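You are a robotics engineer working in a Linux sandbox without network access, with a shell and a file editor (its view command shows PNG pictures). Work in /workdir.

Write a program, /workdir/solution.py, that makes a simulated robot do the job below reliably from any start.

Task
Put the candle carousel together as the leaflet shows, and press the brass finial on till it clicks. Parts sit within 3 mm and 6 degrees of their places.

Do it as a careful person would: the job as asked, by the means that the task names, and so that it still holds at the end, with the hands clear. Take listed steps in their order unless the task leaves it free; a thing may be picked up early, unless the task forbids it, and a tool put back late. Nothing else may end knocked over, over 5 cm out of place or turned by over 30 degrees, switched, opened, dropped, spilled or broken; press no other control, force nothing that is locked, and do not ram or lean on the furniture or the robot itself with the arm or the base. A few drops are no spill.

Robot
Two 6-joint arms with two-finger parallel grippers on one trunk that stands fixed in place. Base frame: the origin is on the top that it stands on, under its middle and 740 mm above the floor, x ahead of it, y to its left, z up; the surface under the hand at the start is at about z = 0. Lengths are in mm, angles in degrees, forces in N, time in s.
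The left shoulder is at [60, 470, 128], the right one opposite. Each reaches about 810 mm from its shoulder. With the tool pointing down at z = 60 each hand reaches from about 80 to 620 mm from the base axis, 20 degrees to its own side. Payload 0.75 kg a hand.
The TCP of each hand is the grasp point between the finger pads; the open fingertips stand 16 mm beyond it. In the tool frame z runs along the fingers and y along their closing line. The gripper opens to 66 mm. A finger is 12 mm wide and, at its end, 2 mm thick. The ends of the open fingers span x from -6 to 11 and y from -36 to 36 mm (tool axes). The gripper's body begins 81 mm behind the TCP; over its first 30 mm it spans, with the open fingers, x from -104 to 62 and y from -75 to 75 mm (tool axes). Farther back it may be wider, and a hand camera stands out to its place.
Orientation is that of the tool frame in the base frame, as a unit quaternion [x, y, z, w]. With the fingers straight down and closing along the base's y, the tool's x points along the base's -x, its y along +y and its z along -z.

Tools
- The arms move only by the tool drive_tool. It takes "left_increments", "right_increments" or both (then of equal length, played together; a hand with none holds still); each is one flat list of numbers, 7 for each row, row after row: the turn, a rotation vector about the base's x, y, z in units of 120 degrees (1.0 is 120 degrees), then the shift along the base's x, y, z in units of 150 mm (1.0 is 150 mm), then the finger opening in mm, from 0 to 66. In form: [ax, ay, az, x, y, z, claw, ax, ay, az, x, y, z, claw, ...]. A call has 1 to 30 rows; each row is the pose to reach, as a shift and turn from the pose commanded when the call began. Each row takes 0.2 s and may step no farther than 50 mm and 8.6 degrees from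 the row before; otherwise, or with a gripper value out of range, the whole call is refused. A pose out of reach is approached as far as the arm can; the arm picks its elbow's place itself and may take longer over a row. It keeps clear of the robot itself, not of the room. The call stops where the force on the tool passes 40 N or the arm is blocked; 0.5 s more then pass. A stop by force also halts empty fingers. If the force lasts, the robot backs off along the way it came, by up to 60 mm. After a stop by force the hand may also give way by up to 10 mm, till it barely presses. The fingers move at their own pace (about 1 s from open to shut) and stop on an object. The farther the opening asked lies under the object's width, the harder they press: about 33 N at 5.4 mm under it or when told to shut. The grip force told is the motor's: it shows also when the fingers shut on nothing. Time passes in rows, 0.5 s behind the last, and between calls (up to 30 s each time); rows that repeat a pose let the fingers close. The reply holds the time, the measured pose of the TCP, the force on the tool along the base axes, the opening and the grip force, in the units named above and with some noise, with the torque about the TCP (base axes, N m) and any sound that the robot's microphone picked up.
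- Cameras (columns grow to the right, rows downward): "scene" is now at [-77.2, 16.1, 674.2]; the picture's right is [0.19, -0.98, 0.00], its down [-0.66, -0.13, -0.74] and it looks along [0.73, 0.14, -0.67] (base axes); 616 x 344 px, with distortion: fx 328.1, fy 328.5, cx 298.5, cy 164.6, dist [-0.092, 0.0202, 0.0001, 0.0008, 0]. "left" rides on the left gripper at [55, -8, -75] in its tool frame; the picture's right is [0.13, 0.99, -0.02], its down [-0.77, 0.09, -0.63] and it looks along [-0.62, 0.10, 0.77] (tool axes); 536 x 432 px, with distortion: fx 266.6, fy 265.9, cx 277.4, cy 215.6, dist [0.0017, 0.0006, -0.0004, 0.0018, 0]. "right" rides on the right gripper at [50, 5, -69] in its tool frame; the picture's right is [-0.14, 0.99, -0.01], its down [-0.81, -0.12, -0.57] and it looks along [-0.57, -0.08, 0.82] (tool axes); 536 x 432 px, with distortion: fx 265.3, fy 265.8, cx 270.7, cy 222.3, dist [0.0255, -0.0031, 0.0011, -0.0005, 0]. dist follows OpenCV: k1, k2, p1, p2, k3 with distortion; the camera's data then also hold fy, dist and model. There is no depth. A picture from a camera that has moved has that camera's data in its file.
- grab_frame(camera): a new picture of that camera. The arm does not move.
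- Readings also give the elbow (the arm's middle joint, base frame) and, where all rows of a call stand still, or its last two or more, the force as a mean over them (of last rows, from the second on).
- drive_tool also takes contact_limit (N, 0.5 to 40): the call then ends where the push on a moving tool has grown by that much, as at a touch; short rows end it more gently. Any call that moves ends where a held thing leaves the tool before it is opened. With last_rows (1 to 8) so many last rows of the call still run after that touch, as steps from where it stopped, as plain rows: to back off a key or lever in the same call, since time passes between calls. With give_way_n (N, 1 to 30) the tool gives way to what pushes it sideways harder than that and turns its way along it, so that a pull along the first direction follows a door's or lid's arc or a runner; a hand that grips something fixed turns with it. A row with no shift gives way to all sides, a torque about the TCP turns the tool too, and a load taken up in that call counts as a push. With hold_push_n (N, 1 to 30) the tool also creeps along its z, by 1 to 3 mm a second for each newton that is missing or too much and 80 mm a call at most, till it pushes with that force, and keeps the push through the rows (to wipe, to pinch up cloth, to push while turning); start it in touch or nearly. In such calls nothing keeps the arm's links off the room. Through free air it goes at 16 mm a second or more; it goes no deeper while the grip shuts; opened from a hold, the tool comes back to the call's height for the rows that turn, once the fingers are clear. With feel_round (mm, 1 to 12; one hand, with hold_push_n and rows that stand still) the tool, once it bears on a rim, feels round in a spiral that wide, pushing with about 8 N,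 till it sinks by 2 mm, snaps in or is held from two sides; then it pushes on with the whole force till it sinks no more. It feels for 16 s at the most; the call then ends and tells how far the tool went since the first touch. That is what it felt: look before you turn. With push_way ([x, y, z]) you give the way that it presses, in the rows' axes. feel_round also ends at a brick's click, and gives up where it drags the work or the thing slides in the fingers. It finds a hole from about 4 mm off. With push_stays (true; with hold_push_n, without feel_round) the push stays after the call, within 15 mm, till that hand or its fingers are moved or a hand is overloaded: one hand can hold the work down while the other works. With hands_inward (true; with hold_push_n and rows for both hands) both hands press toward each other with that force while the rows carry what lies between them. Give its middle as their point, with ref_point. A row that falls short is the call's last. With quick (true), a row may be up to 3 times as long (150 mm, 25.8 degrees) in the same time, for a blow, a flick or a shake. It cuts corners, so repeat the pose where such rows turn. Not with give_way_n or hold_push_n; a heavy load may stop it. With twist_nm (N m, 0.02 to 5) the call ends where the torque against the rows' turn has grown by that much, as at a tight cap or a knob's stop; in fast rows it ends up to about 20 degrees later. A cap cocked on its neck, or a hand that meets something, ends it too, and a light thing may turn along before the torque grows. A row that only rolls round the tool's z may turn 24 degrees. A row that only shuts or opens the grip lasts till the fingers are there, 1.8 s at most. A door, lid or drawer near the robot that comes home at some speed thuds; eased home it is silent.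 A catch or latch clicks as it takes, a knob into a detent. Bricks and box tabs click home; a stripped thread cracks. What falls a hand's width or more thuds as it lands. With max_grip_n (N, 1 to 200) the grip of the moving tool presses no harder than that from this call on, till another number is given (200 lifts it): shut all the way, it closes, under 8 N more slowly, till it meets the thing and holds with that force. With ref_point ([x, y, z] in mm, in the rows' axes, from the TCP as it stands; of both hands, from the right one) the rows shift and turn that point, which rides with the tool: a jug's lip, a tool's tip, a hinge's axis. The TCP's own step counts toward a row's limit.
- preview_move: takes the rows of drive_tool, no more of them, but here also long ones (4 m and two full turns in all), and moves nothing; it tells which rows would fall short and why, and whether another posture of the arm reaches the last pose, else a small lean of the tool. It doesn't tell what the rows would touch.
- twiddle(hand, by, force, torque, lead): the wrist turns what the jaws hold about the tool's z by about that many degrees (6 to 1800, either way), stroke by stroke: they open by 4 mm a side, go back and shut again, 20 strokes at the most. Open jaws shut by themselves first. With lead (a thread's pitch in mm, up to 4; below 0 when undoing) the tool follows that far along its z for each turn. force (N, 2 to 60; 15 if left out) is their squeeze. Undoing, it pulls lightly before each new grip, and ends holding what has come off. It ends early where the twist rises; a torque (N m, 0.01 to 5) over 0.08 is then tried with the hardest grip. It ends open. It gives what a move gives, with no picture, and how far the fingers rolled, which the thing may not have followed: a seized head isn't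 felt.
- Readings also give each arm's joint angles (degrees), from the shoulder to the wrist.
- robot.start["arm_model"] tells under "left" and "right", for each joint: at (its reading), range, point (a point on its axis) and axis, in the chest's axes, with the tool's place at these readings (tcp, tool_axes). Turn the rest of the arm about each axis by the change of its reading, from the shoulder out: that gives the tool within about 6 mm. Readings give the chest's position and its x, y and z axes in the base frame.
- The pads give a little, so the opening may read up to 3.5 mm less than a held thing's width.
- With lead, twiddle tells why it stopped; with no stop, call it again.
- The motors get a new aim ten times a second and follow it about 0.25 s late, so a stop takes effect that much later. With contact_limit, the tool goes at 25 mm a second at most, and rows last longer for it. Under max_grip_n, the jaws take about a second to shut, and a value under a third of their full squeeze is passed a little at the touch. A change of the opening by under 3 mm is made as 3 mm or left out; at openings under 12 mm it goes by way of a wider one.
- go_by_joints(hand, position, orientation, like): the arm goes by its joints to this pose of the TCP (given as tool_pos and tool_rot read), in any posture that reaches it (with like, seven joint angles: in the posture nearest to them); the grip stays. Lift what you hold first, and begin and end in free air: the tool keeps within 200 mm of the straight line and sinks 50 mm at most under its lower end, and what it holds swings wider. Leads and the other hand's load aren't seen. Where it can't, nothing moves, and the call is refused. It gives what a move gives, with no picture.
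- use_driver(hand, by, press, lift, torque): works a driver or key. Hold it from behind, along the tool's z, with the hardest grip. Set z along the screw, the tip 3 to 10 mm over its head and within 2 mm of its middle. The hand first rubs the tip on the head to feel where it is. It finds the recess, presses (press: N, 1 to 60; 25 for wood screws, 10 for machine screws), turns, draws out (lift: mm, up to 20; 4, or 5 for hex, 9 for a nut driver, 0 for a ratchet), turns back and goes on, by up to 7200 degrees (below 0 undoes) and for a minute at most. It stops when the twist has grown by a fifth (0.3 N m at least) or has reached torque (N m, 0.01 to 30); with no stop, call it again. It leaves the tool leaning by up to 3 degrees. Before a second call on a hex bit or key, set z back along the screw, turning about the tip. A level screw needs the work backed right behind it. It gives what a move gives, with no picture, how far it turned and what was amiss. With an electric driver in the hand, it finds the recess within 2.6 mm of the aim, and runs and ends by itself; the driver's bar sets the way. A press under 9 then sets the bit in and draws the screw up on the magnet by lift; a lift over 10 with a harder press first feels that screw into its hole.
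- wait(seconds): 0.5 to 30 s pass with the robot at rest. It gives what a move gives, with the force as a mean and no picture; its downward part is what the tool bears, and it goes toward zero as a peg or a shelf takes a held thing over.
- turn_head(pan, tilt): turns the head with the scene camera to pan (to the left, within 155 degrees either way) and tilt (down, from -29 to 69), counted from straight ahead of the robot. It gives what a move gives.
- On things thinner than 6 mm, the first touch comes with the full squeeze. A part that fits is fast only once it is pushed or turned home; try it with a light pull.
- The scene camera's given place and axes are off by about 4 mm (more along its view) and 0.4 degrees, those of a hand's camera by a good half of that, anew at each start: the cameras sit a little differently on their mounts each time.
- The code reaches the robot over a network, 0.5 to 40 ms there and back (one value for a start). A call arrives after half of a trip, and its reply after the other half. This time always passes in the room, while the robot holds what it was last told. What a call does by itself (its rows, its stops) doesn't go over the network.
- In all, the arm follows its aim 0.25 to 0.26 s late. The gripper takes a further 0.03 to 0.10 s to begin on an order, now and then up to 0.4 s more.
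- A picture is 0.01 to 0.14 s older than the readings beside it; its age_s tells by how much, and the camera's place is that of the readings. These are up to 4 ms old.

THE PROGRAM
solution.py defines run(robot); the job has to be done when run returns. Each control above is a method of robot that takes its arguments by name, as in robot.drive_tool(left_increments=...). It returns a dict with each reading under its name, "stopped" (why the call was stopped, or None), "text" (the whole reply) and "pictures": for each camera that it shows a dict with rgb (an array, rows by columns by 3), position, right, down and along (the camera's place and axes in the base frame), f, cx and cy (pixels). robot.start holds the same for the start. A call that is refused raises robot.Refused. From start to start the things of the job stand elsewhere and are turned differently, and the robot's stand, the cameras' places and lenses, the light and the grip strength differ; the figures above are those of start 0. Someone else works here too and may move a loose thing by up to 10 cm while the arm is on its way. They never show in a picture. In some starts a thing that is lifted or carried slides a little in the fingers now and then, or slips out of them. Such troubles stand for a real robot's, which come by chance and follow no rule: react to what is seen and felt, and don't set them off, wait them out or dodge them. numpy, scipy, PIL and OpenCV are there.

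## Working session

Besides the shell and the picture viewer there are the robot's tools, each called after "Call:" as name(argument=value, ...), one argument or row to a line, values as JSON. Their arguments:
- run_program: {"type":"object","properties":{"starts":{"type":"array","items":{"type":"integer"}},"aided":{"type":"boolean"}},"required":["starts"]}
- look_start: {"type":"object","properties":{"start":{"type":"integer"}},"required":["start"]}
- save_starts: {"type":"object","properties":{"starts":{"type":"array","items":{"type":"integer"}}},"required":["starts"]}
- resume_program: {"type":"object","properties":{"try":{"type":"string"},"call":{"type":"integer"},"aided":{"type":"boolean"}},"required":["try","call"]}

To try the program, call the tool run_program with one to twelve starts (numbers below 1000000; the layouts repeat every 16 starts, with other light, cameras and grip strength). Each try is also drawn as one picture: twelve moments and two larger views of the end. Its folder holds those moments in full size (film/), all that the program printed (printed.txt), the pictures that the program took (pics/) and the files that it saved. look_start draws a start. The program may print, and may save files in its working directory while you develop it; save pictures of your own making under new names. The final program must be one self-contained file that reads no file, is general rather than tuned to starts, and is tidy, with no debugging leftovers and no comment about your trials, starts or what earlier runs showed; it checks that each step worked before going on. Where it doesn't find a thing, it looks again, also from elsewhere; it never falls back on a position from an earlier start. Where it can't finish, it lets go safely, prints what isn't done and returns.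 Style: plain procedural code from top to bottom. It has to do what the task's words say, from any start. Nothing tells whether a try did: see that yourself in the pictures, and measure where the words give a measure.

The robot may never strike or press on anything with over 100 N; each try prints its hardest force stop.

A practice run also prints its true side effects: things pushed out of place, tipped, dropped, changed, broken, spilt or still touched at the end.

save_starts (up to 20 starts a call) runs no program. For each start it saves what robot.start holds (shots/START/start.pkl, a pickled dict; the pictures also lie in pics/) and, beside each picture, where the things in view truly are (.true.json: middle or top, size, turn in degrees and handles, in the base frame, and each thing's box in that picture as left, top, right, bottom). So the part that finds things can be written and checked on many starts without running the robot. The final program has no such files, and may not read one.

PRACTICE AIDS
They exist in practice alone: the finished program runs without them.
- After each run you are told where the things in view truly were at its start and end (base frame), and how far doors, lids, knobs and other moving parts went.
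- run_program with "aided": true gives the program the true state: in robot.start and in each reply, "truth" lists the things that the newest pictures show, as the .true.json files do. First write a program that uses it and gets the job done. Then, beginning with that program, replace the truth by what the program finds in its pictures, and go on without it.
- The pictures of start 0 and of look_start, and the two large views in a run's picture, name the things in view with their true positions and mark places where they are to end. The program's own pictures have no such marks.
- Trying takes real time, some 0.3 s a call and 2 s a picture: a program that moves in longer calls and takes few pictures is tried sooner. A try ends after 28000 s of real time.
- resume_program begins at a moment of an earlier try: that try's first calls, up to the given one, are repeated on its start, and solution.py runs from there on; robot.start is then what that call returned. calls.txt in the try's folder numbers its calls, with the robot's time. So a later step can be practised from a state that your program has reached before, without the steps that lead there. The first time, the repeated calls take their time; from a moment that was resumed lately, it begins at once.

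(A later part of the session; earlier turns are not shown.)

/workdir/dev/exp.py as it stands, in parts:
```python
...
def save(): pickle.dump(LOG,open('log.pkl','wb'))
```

View /workdir/runs/040_start227/film.png

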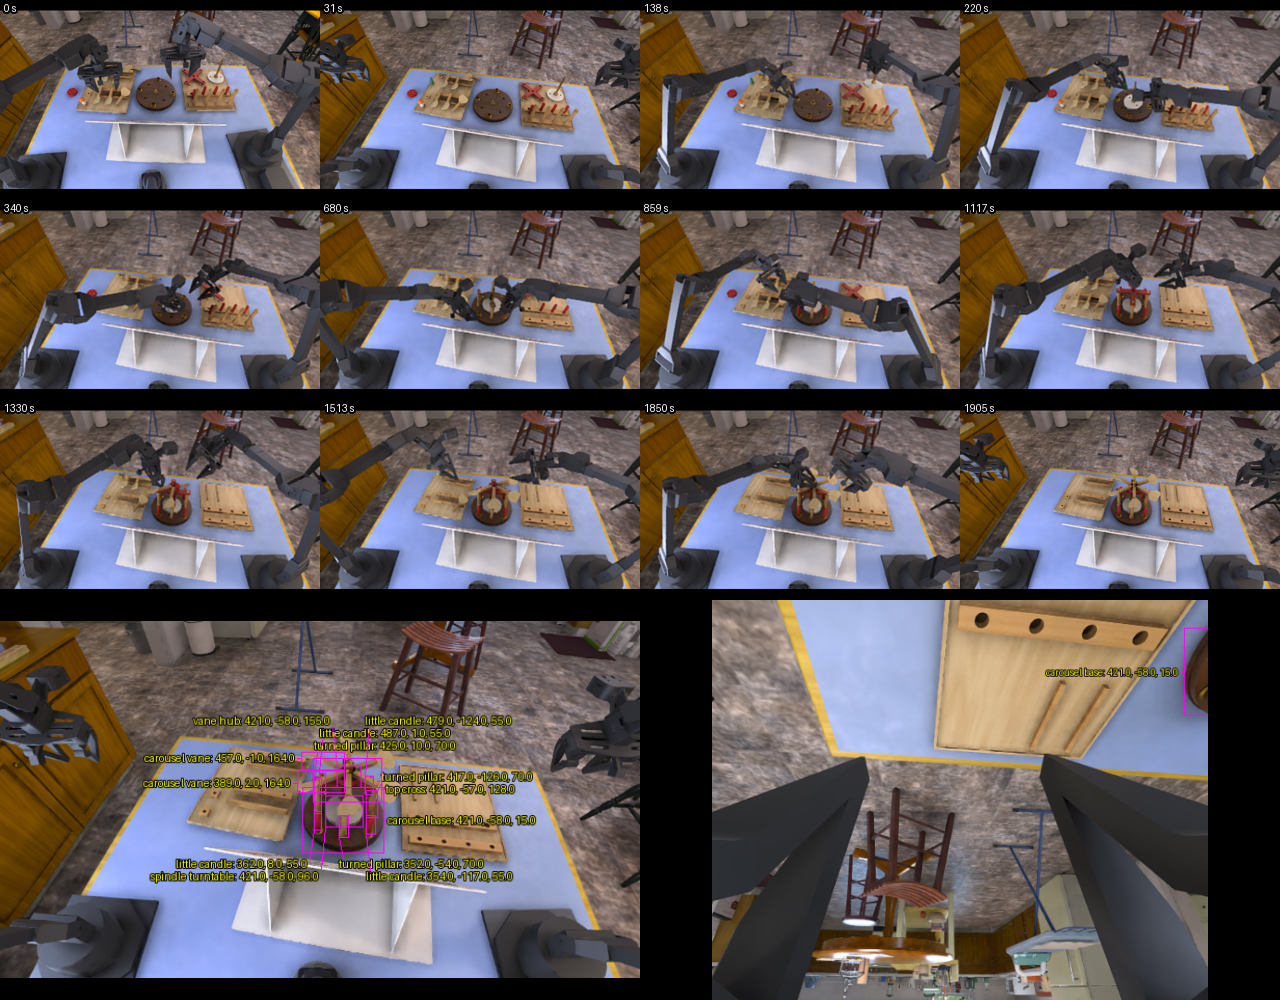

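```bash
cd /workdir; python3 - <<'E'
from PIL import Image, ImageDraw
import glob
fs=sorted(glob.glob('runs/040_start227/film/*.png'))
W=Image.new('RGB',(4*440,3*300))
for i,f in enumerate(fs[:12]):
    im=Image.open(f).convert('RGB').crop((110,90,400,288)).resize((440,300),Image.LANCZOS)
    ImageDraw.Draw(im).text((3,3),f.split('/')[-1],fill='yellow')
    W.paste(im,((i%4)*440,(i//4)*300))
W.save('tmp/red227.png')
ds=sorted(glob.glob('runs/040_start*'))
W=Image.new('RGB',(3*640,4*320))
for i,d in enumerate(ds):
    f=sorted(glob.glob(d+'/film/*.png'))[-1]
    im=Image.open(f).convert('RGB').crop((140,80,540,280)).resize((640,320),Image.LANCZOS)
    ImageDraw.Draw(im).text((3,3),d[-3:],fill='yellow')
    W.paste(im,((i%3)*640,(i//3)*320))
W.save('tmp/ends040.png')
E
```

```text
(no output)
```

View /workdir/tmp/red227.png

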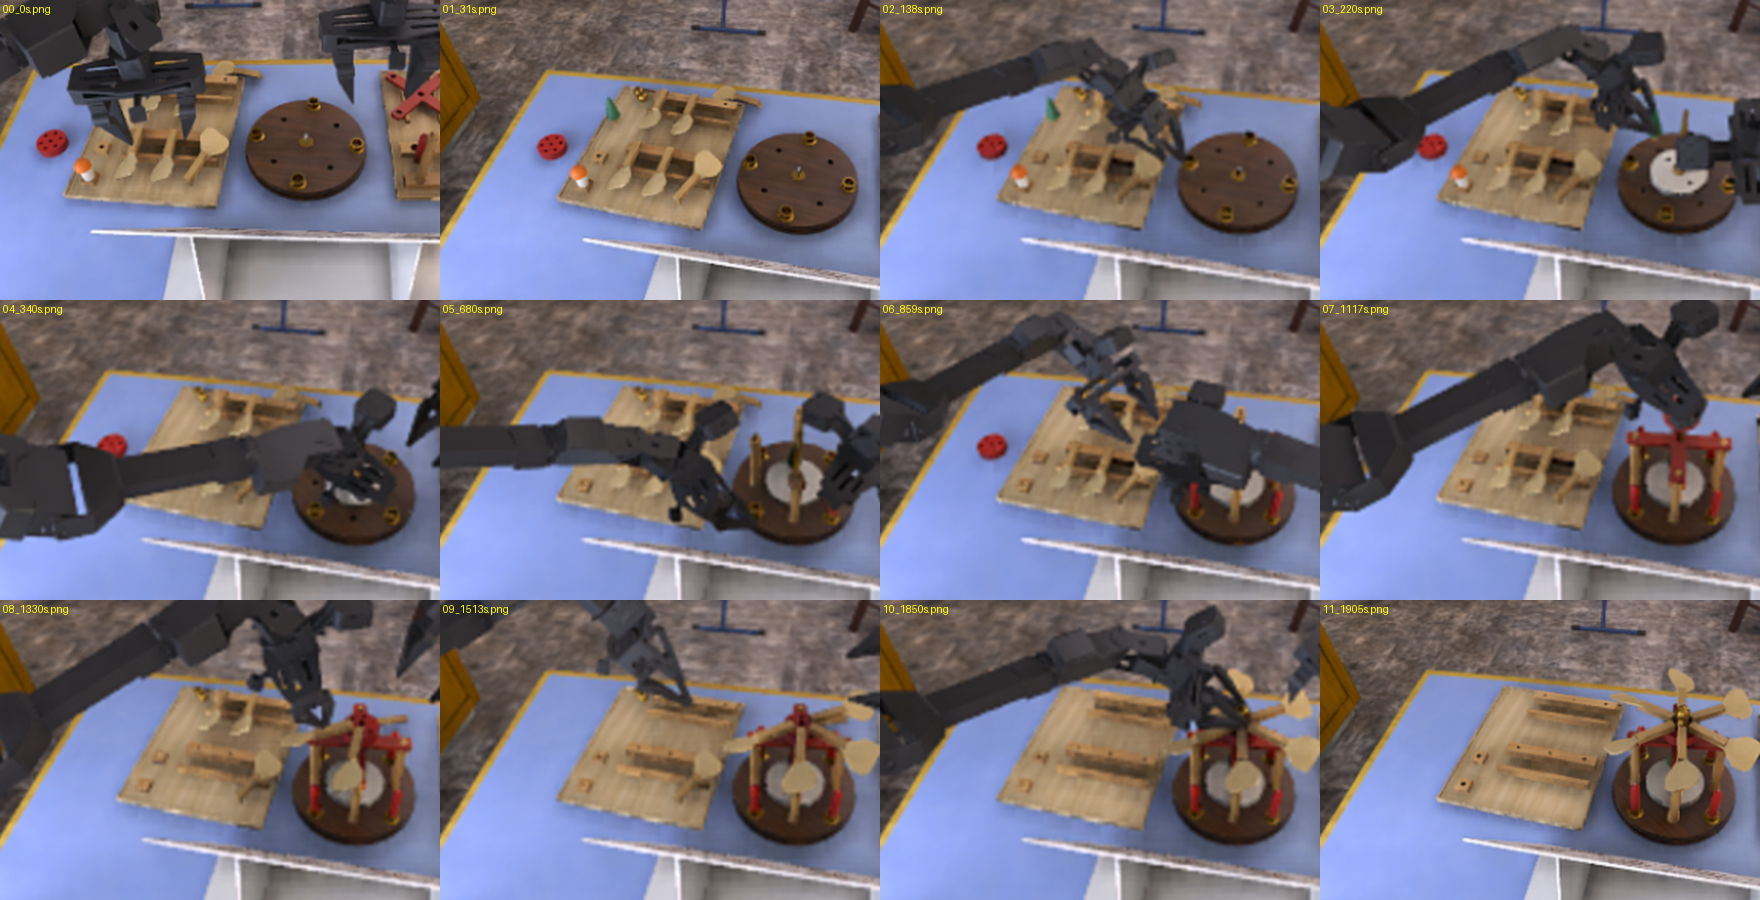

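View /workdir/tmp/ends040.png

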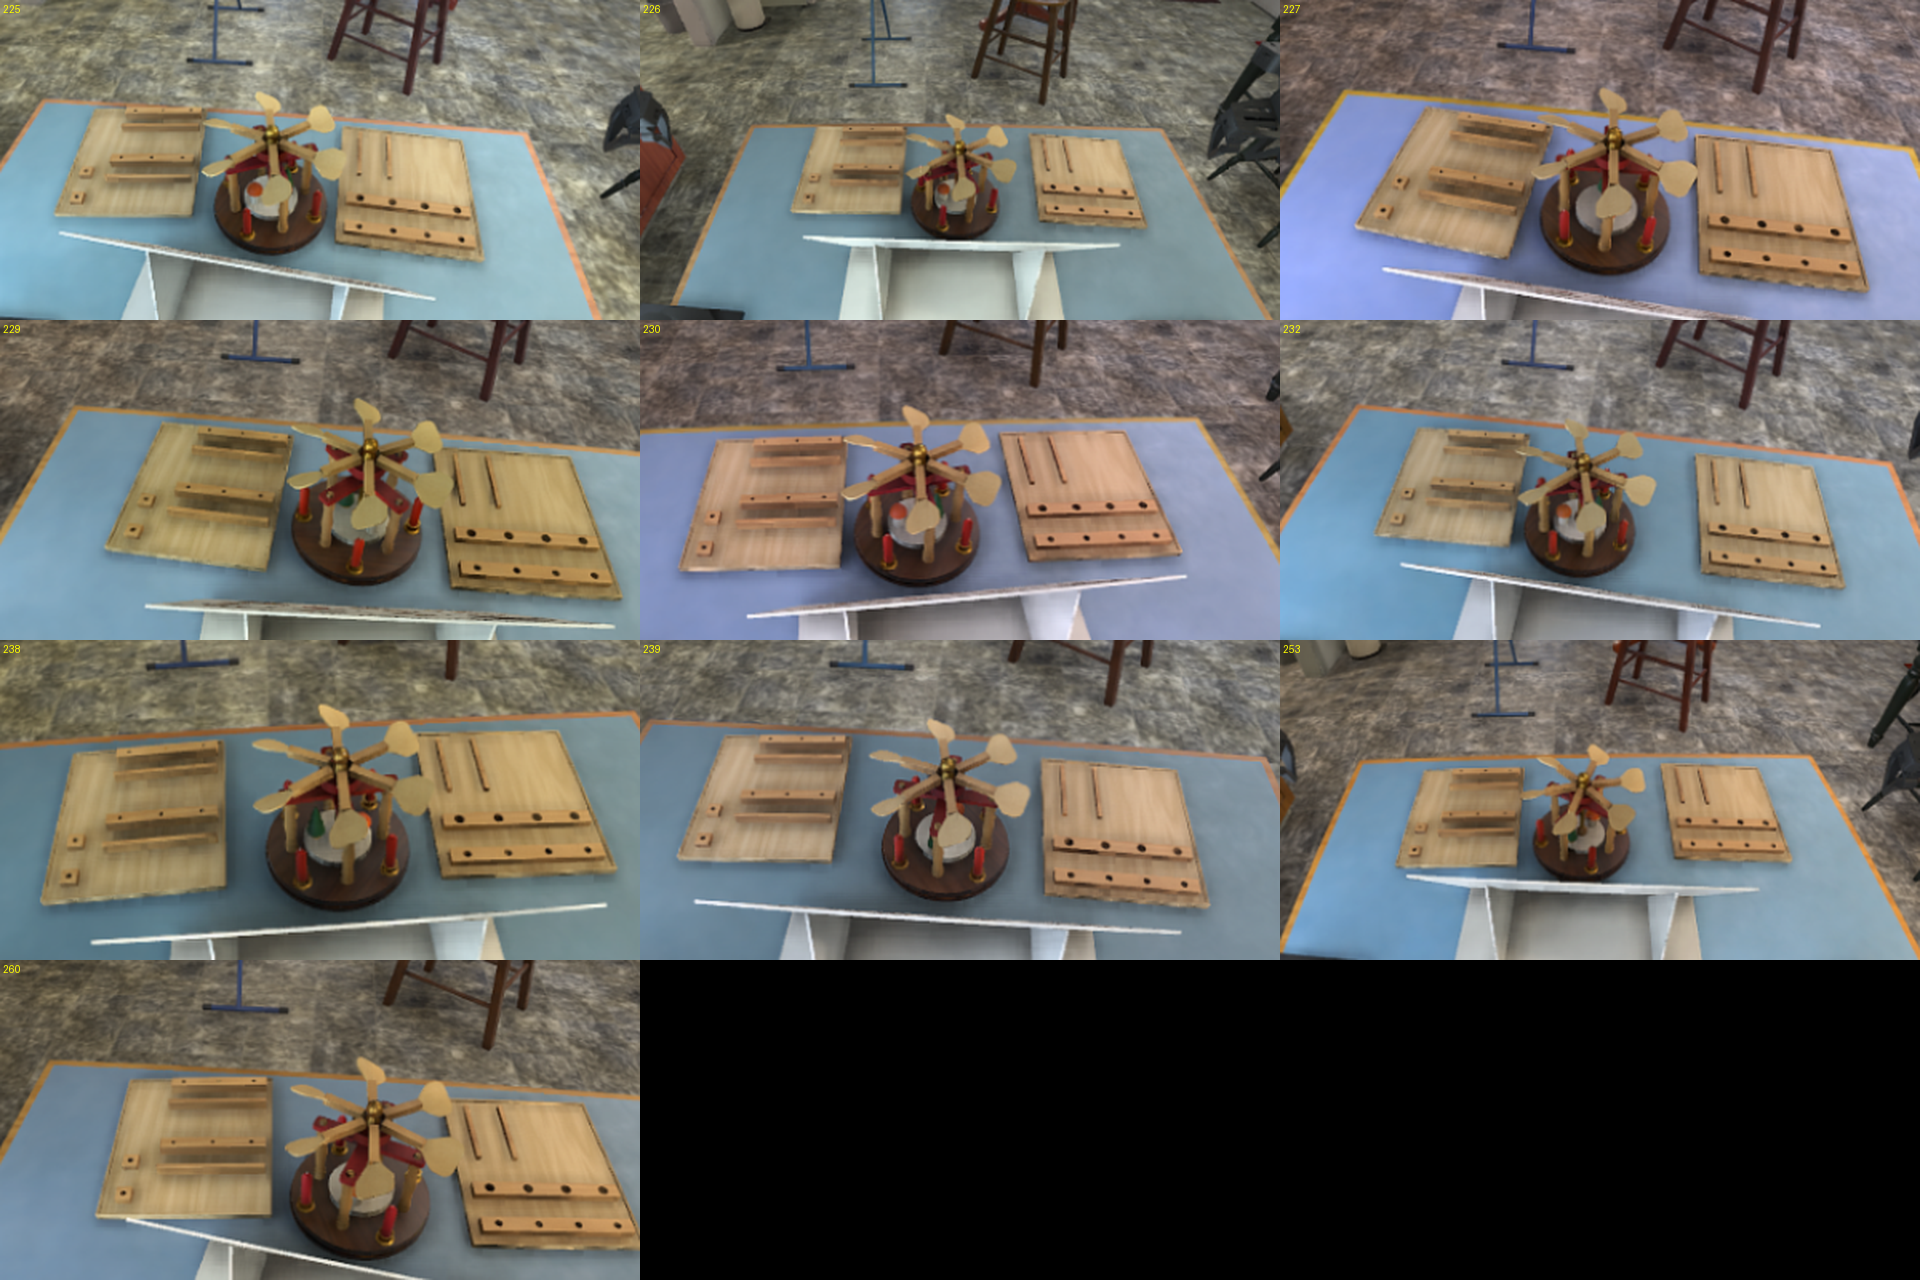

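```bash
cd /workdir; python3 - <<'E'
from PIL import Image, ImageDraw
import glob
W=Image.new('RGB',(6*320,4*258))
for r,s in enumerate((227,260)):
    fs=[f for f in sorted(glob.glob(f'runs/040_start{s}/pics/*')) if f.endswith(('.png','.jpg'))]
    print(s,len(fs),fs[-3:])
    hs=[f for f in fs if 'scene' not in f]
    n=len(hs)
    pick=[hs[min(n-1,int(n*q))] for q in (.3,.38,.45,.52,.6,.66,.72,.78,.84,.9,.95,1)] if n else []
    for i,f in enumerate(pick):
        im=Image.open(f).convert('RGB').resize((320,258))
        ImageDraw.Draw(im).text((3,3),f'{s} '+f.split('/')[-1],fill='yellow')
        W.paste(im,((i%6)*320,(2*r+i//6)*258))
W.save('tmp/figs040.png')
E
for d in runs/040_*; do echo $d $(grep -ci click $d/calls.txt); done
```

```text
227 376 ['runs/040_start227/pics/990_right.png', 'runs/040_start227/pics/997_left.png', 'runs/040_start227/pics/998_right.png']
260 381 ['runs/040_start260/pics/994_left.png', 'runs/040_start260/pics/995_right.png', 'runs/040_start260/pics/999_left.png']
runs/040_start225 0
runs/040_start226 0
runs/040_start227 0
runs/040_start229 0
runs/040_start230 0
runs/040_start232 0
runs/040_start238 0
runs/040_start239 0
runs/040_start253 0
runs/040_start260 0
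```

View /workdir/tmp/figs040.png

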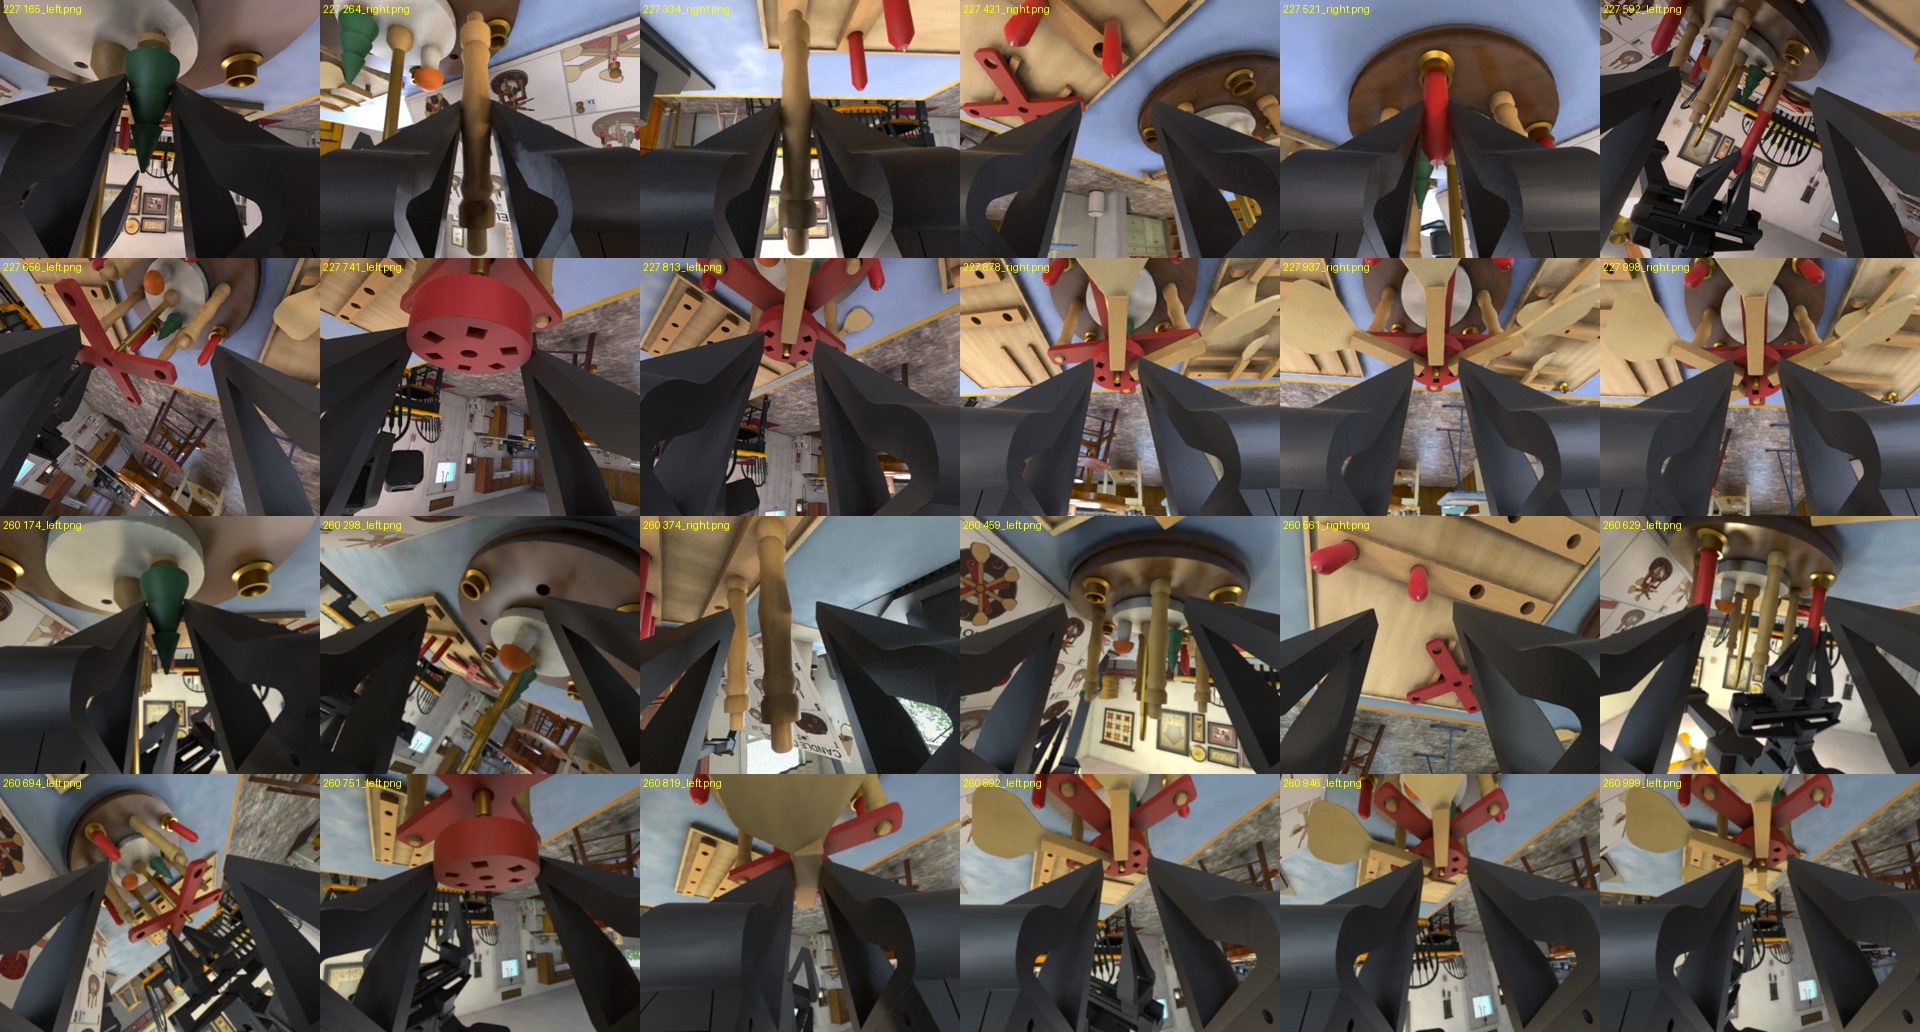

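```bash
cd /workdir; tail -3 runs/040_start260/calls.txt | cut -c1-200; grep -n -i "click\|pressed home" solution.py; n=$(grep -n "def .*finial" solution.py); echo "$n"; tail -45 solution.py
```

```text
1125 1850.8 s grab_frame
1126 1864.7 s go_by_joints
1127 1867.0 s go_by_joints
543:    world.clicked |= bool(re.search("heard.*(snap|click)", reply["text"]))
561:                   clicked=False, tolerance=1.0, random=np.random.default_rng(seed))
1550:    """Counts a part as fitted if it is so near to the bottom of a seat; a finial whose click wasn't heard must sit right down."""
1557:            if height_over(seat, part) < (0.6 if part.name == "finial" and not world.clicked else within):
2146:def press_till_click(world, arm, point, forces):
2148:        if not world.clicked and arm.lift < 31:
2153:def click_on(world, arm, seat):
2158:        press_till_click(world, arm, crown, (8, 14, 20))
2159:        if not world.clicked:
2165:            press_till_click(world, arm, crown, (14, 20, 25, 30, 35))
2186:        click_on(world, arm, seat)
2197:    world.clicked = False
2335:    print(f"Not fitted: {', '.join(missing)}." if missing else "The carousel is complete, with the finial pressed home.")
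264:def finial_shape():
            calibrate(world)
            survey(world, 15)
            return world
        except (Trouble, robot.Refused) as trouble:
            print(f"Starting over, as {trouble}.")
    clear_hands(world)


def assemble(world):
    """Works through the steps while they lead anywhere. Takes stock after every trouble, before the cross and at the end."""
    unsure, most, troubles = not all(body.known for body in world.bodies), 0, 0
    for _ in range(200):
        try:
            if unsure:
                take_stock(world)
            name = due(world)
            if name is None:
                return
            next_step(world, name)
            unsure = due(world) != name and due(world) in ("cross", None)
        except (Trouble, world.robot.Refused) as trouble:
            print(f"Looking again, as {trouble}.")
            unsure, troubles = True, troubles + 1
            if troubles > 8:
                return
        if len(fitted(world)) > most:
            most, troubles = len(fitted(world)), 0


def run(robot):
    world = get_bearings(robot)
    if world is None:
        print("Nothing is done: the carousel's base was not found.")
        return
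    assemble(world)
    for arm in world.arms * 2:
        if arm.load:
            arm.load.misses = 3
            with suppress(Trouble, robot.Refused):
                deliver(world, arm)
    clear_hands(world)
    missing = [part.name for part in world.parts if not part.seat]
    print(f"Not fitted: {', '.join(missing)}." if missing else "The carousel is complete, with the finial pressed home.")
```

```bash
cd /workdir; grep -n -i -B8 -A10 "click" solution.py | sed -n 1,150p
```

```text
535-
536-def camera_reading(picture):
537-    axes = np.array([picture["right"], picture["down"], picture["along"]]).T
538-    return twist([*picture["position"], *Rotation.from_matrix(axes).as_rotvec()])
539-
540-
541-def take_readings(world, reply):
542-    """Listens, and follows the arms. A hand's small error of its own fades and comes anew as the arm travels."""
543:    world.clicked |= bool(re.search("heard.*(snap|click)", reply["text"]))
544-    for arm in world.arms:
545-        joints = np.delete(reply[arm.name + "_joint angles"], 2) * arm.signs
546-        finer = solve(arm, tool_reading(reply, arm.name), 1 if joints[4] > 0 else -1)
547-        if abs(finer - joints).max() < 1:
548-            joints = finer
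549-        kept, slot = np.exp(-norm(joints - arm.reading) / 60), arm.hand.slot
550-        arm.reading, arm.gap, arm.lift = joints, reply[arm.name + "_finger_gap"], reply[arm.name + "_contact_force"][2]
551-        arm.pose = frames(arm, posture(arm))[-1]
552-        arm.hand.pose = twist(untwist(arm.hand.pose) * kept)
553-        world.spread[slot] *= kept
554-        world.spread[:, slot] *= kept
555-        world.spread[slot, slot] += np.diag(errors(0.3, 0.1) ** 2) * (1 - kept ** 2)
556-
557-
558-def new_world(robot, seed):
559-    world = Record(robot=robot, shapes={name: make() for name, make in SHAPES.items()}, size=1.0, things=[], arms=[],
560-                   spread=np.zeros((1 + 6 * SLOTS,) * 2), views=[], table_edges=[], hunches={}, inspected=[],
561:                   clicked=False, tolerance=1.0, random=np.random.default_rng(seed))
562-    world.spread[0, 0] = 0.045 ** 2
563-    world.table = new_thing(world, "table", mm=(0, 0, 8), degrees=(0.05, 0.05, 0))
564-    world.head = new_thing(world, "head", None, shift(HEAD), 4, 0.4)
565-    reply = robot.wait(seconds=0.5)
566-    for name, signs in (("left", (-1, 1, 1, -1, 1, -1)), ("right", (1,) * 6)):
567-        foot = new_thing(world, "foot", mm=(5, 3, 2.5), degrees=(0.3, 0.3, 0))
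568-        arm = new_thing(world, name, foot, mm=np.array([0.8, 0.35, 0.35]) * DEG, degrees=2.3)
569-        arm.signs, arm.reading, arm.offsets, arm.load = np.array(signs), np.zeros(6), np.zeros(6), None
570-        arm.lags, arm.claw = np.zeros((2, 6)), 66.0
571-        arm.hand = new_thing(world, "hand", arm)
--
1542-    """Takes a part to be on its seat's axis, but for the play that it has there; a vane hangs in its play."""
1543-    yaw = heading((inverse(seat_pose(seat)) @ place_of(part))[:3, 0]) - skew_in(seat, part)
1544-    lean = 2 if part.name in ("hub", "vane") else 1
1545-    put(world, part, seat.carrier, seat.pose @ shift(Z * height) @ turn(Z, yaw) @ turn(Y, 3 * (part.name == "vane")),
1546-        (0.3, 0.3, doubt), (lean, lean, 3))
1547-
1548-
1549-def settle(world, part, views, within):
1550:    """Counts a part as fitted if it is so near to the bottom of a seat; a finial whose click wasn't heard must sit right down."""
1551-    for seat in free_seats(world, part.name, HOMES):
1552-        off = inverse(seat_pose(seat)) @ place_of(part)
1553-        if ((seat.carrier.name == "base" or seat.carrier.seat) and norm(off[:3, 3]) < 6
1554-                and angle(off[:3, 2], Z) < 9 and abs(skew_in(seat, part)) < 14):
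1555-            centre_in(world, seat, part, off[2, 3], 2)
1556-            track(world, part, views, 0.25)
1557:            if height_over(seat, part) < (0.6 if part.name == "finial" and not world.clicked else within):
1558-                part.seat = seat
1559-
1560-
1561-def examine(world, part, views):
1562-    """Finds which way round a loose part is, and whether it is in its place after all."""
1563-    if part.name in ("pillar", "cross", "hub") and place_of(part)[2, 2] < 0:
1564-        turn_over(world, part)
1565-    if part.name in ("spindle", "hub"):
1566-        find_spin(world, part, views)
1567-    settle(world, part, views, 2.2)
--
2138-    for force in (3, 6, 10, 13, 16):
2139-        look_at_work(world, arm)
2140-        if height_over(seat, arm.load) < 1:
2141-            break
2142-        press(world, arm, place_of(arm.load)[:3, 3], -force * Z)
2143-    press(world, arm, place_of(arm.load)[:3, 3], -1.5 * Z)
2144-
2145-
2146:def press_till_click(world, arm, point, forces):
2147-    for force in forces:
2148:        if not world.clicked and arm.lift < 31:
2149-            press(world, arm, point, -force * Z)
2150-    press(world, arm, point, -1.5 * Z)
2151-
2152-
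2153:def click_on(world, arm, seat):
2154-    """Presses the finial on: first as it is held, then from above with the fingertips, which cannot slide down it."""
2155-    tool, crown = place_of(arm.hand), apply(place_of(arm.load), Z * 35.8 * world.size)
2156-    tool = shift(crown - min(apply(tool, FINGERTIP), key=lambda corner: corner[2])) @ tool
2157-    try:
2158:        press_till_click(world, arm, crown, (8, 14, 20))
2159:        if not world.clicked:
2160-            release(world, arm, seat.carrier)
2161-            set_claw(world, arm, 8)
2162-            glide(world, arm, raised(tool, 8))
2163-            line_up(world, arm, raised(tool, 3), PAD, 0.5)
2164-            glide(world, arm, raised(tool, -1.5), 3, freely=False)
2165:            press_till_click(world, arm, crown, (14, 20, 25, 30, 35))
2166-    finally:
2167-        release(world, arm, seat.carrier)
2168-
2169-
2170-def insert(world, arm, seat):
2171-    """Puts the held part into its seat and pushes it home."""
2172-    part = arm.load
2173-    hover = joints_for(arm, tool_for(arm, seat, seat.depth + 5), bend_of(seat.joints))
2174-    points = apply(seat_pose(seat) @ shift(Z * (seat.depth + 5)), np.vstack([some(part.shape.skin, 30), spokes(30) * 9]))
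2175-    watch(world, arm, [seat.gate.joints, seat.joints, hover], points, 170)
--
2178-    look_at_work(world, arm)
2179-    glide(world, arm, tool_for(arm, seat, seat.depth + 12))
2180-    enter(world, arm, seat, seat.depth)
2181-    if part.name == "cross":  # it goes on over the spindle's shoulder, then onto the pillars' pegs
2182-        enter(world, arm, seat, 21.2 * world.size)
2183-        enter(world, arm, seat, 12 * world.size)
2184-    sink(world, arm, seat, -1.5)
2185-    if part.name == "finial":
2186:        click_on(world, arm, seat)
2187-    else:
2188-        push_home(world, arm, seat)
2189-
2190-
2191-def deliver(world, arm):
2192-    """Puts the held part in its place, or else lays it down for a better grip."""
2193-    part = arm.load
2194-    track_load(world, arm, [take_view(world, arm)])
2195-    seat = plan_place(world, arm)
2196-    part.misses += 1
2197:    world.clicked = False
2198-    if seat.depth:
2199-        insert(world, arm, seat)
2200-    else:
2201-        make_way(world, arm, [seat.gate.joints, seat.joints])
2202-        travel(world, arm, seat.gate.joints)
2203-        glide(world, arm, tool_for(arm, seat, 12))
2204-        sink(world, arm, seat, 0.5)
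2205-    release(world, arm, seat.carrier)
2206-    views = [take_view(world, each) for each in (world.arms if seat.depth else [arm])]
2207-    if seat.depth:
```

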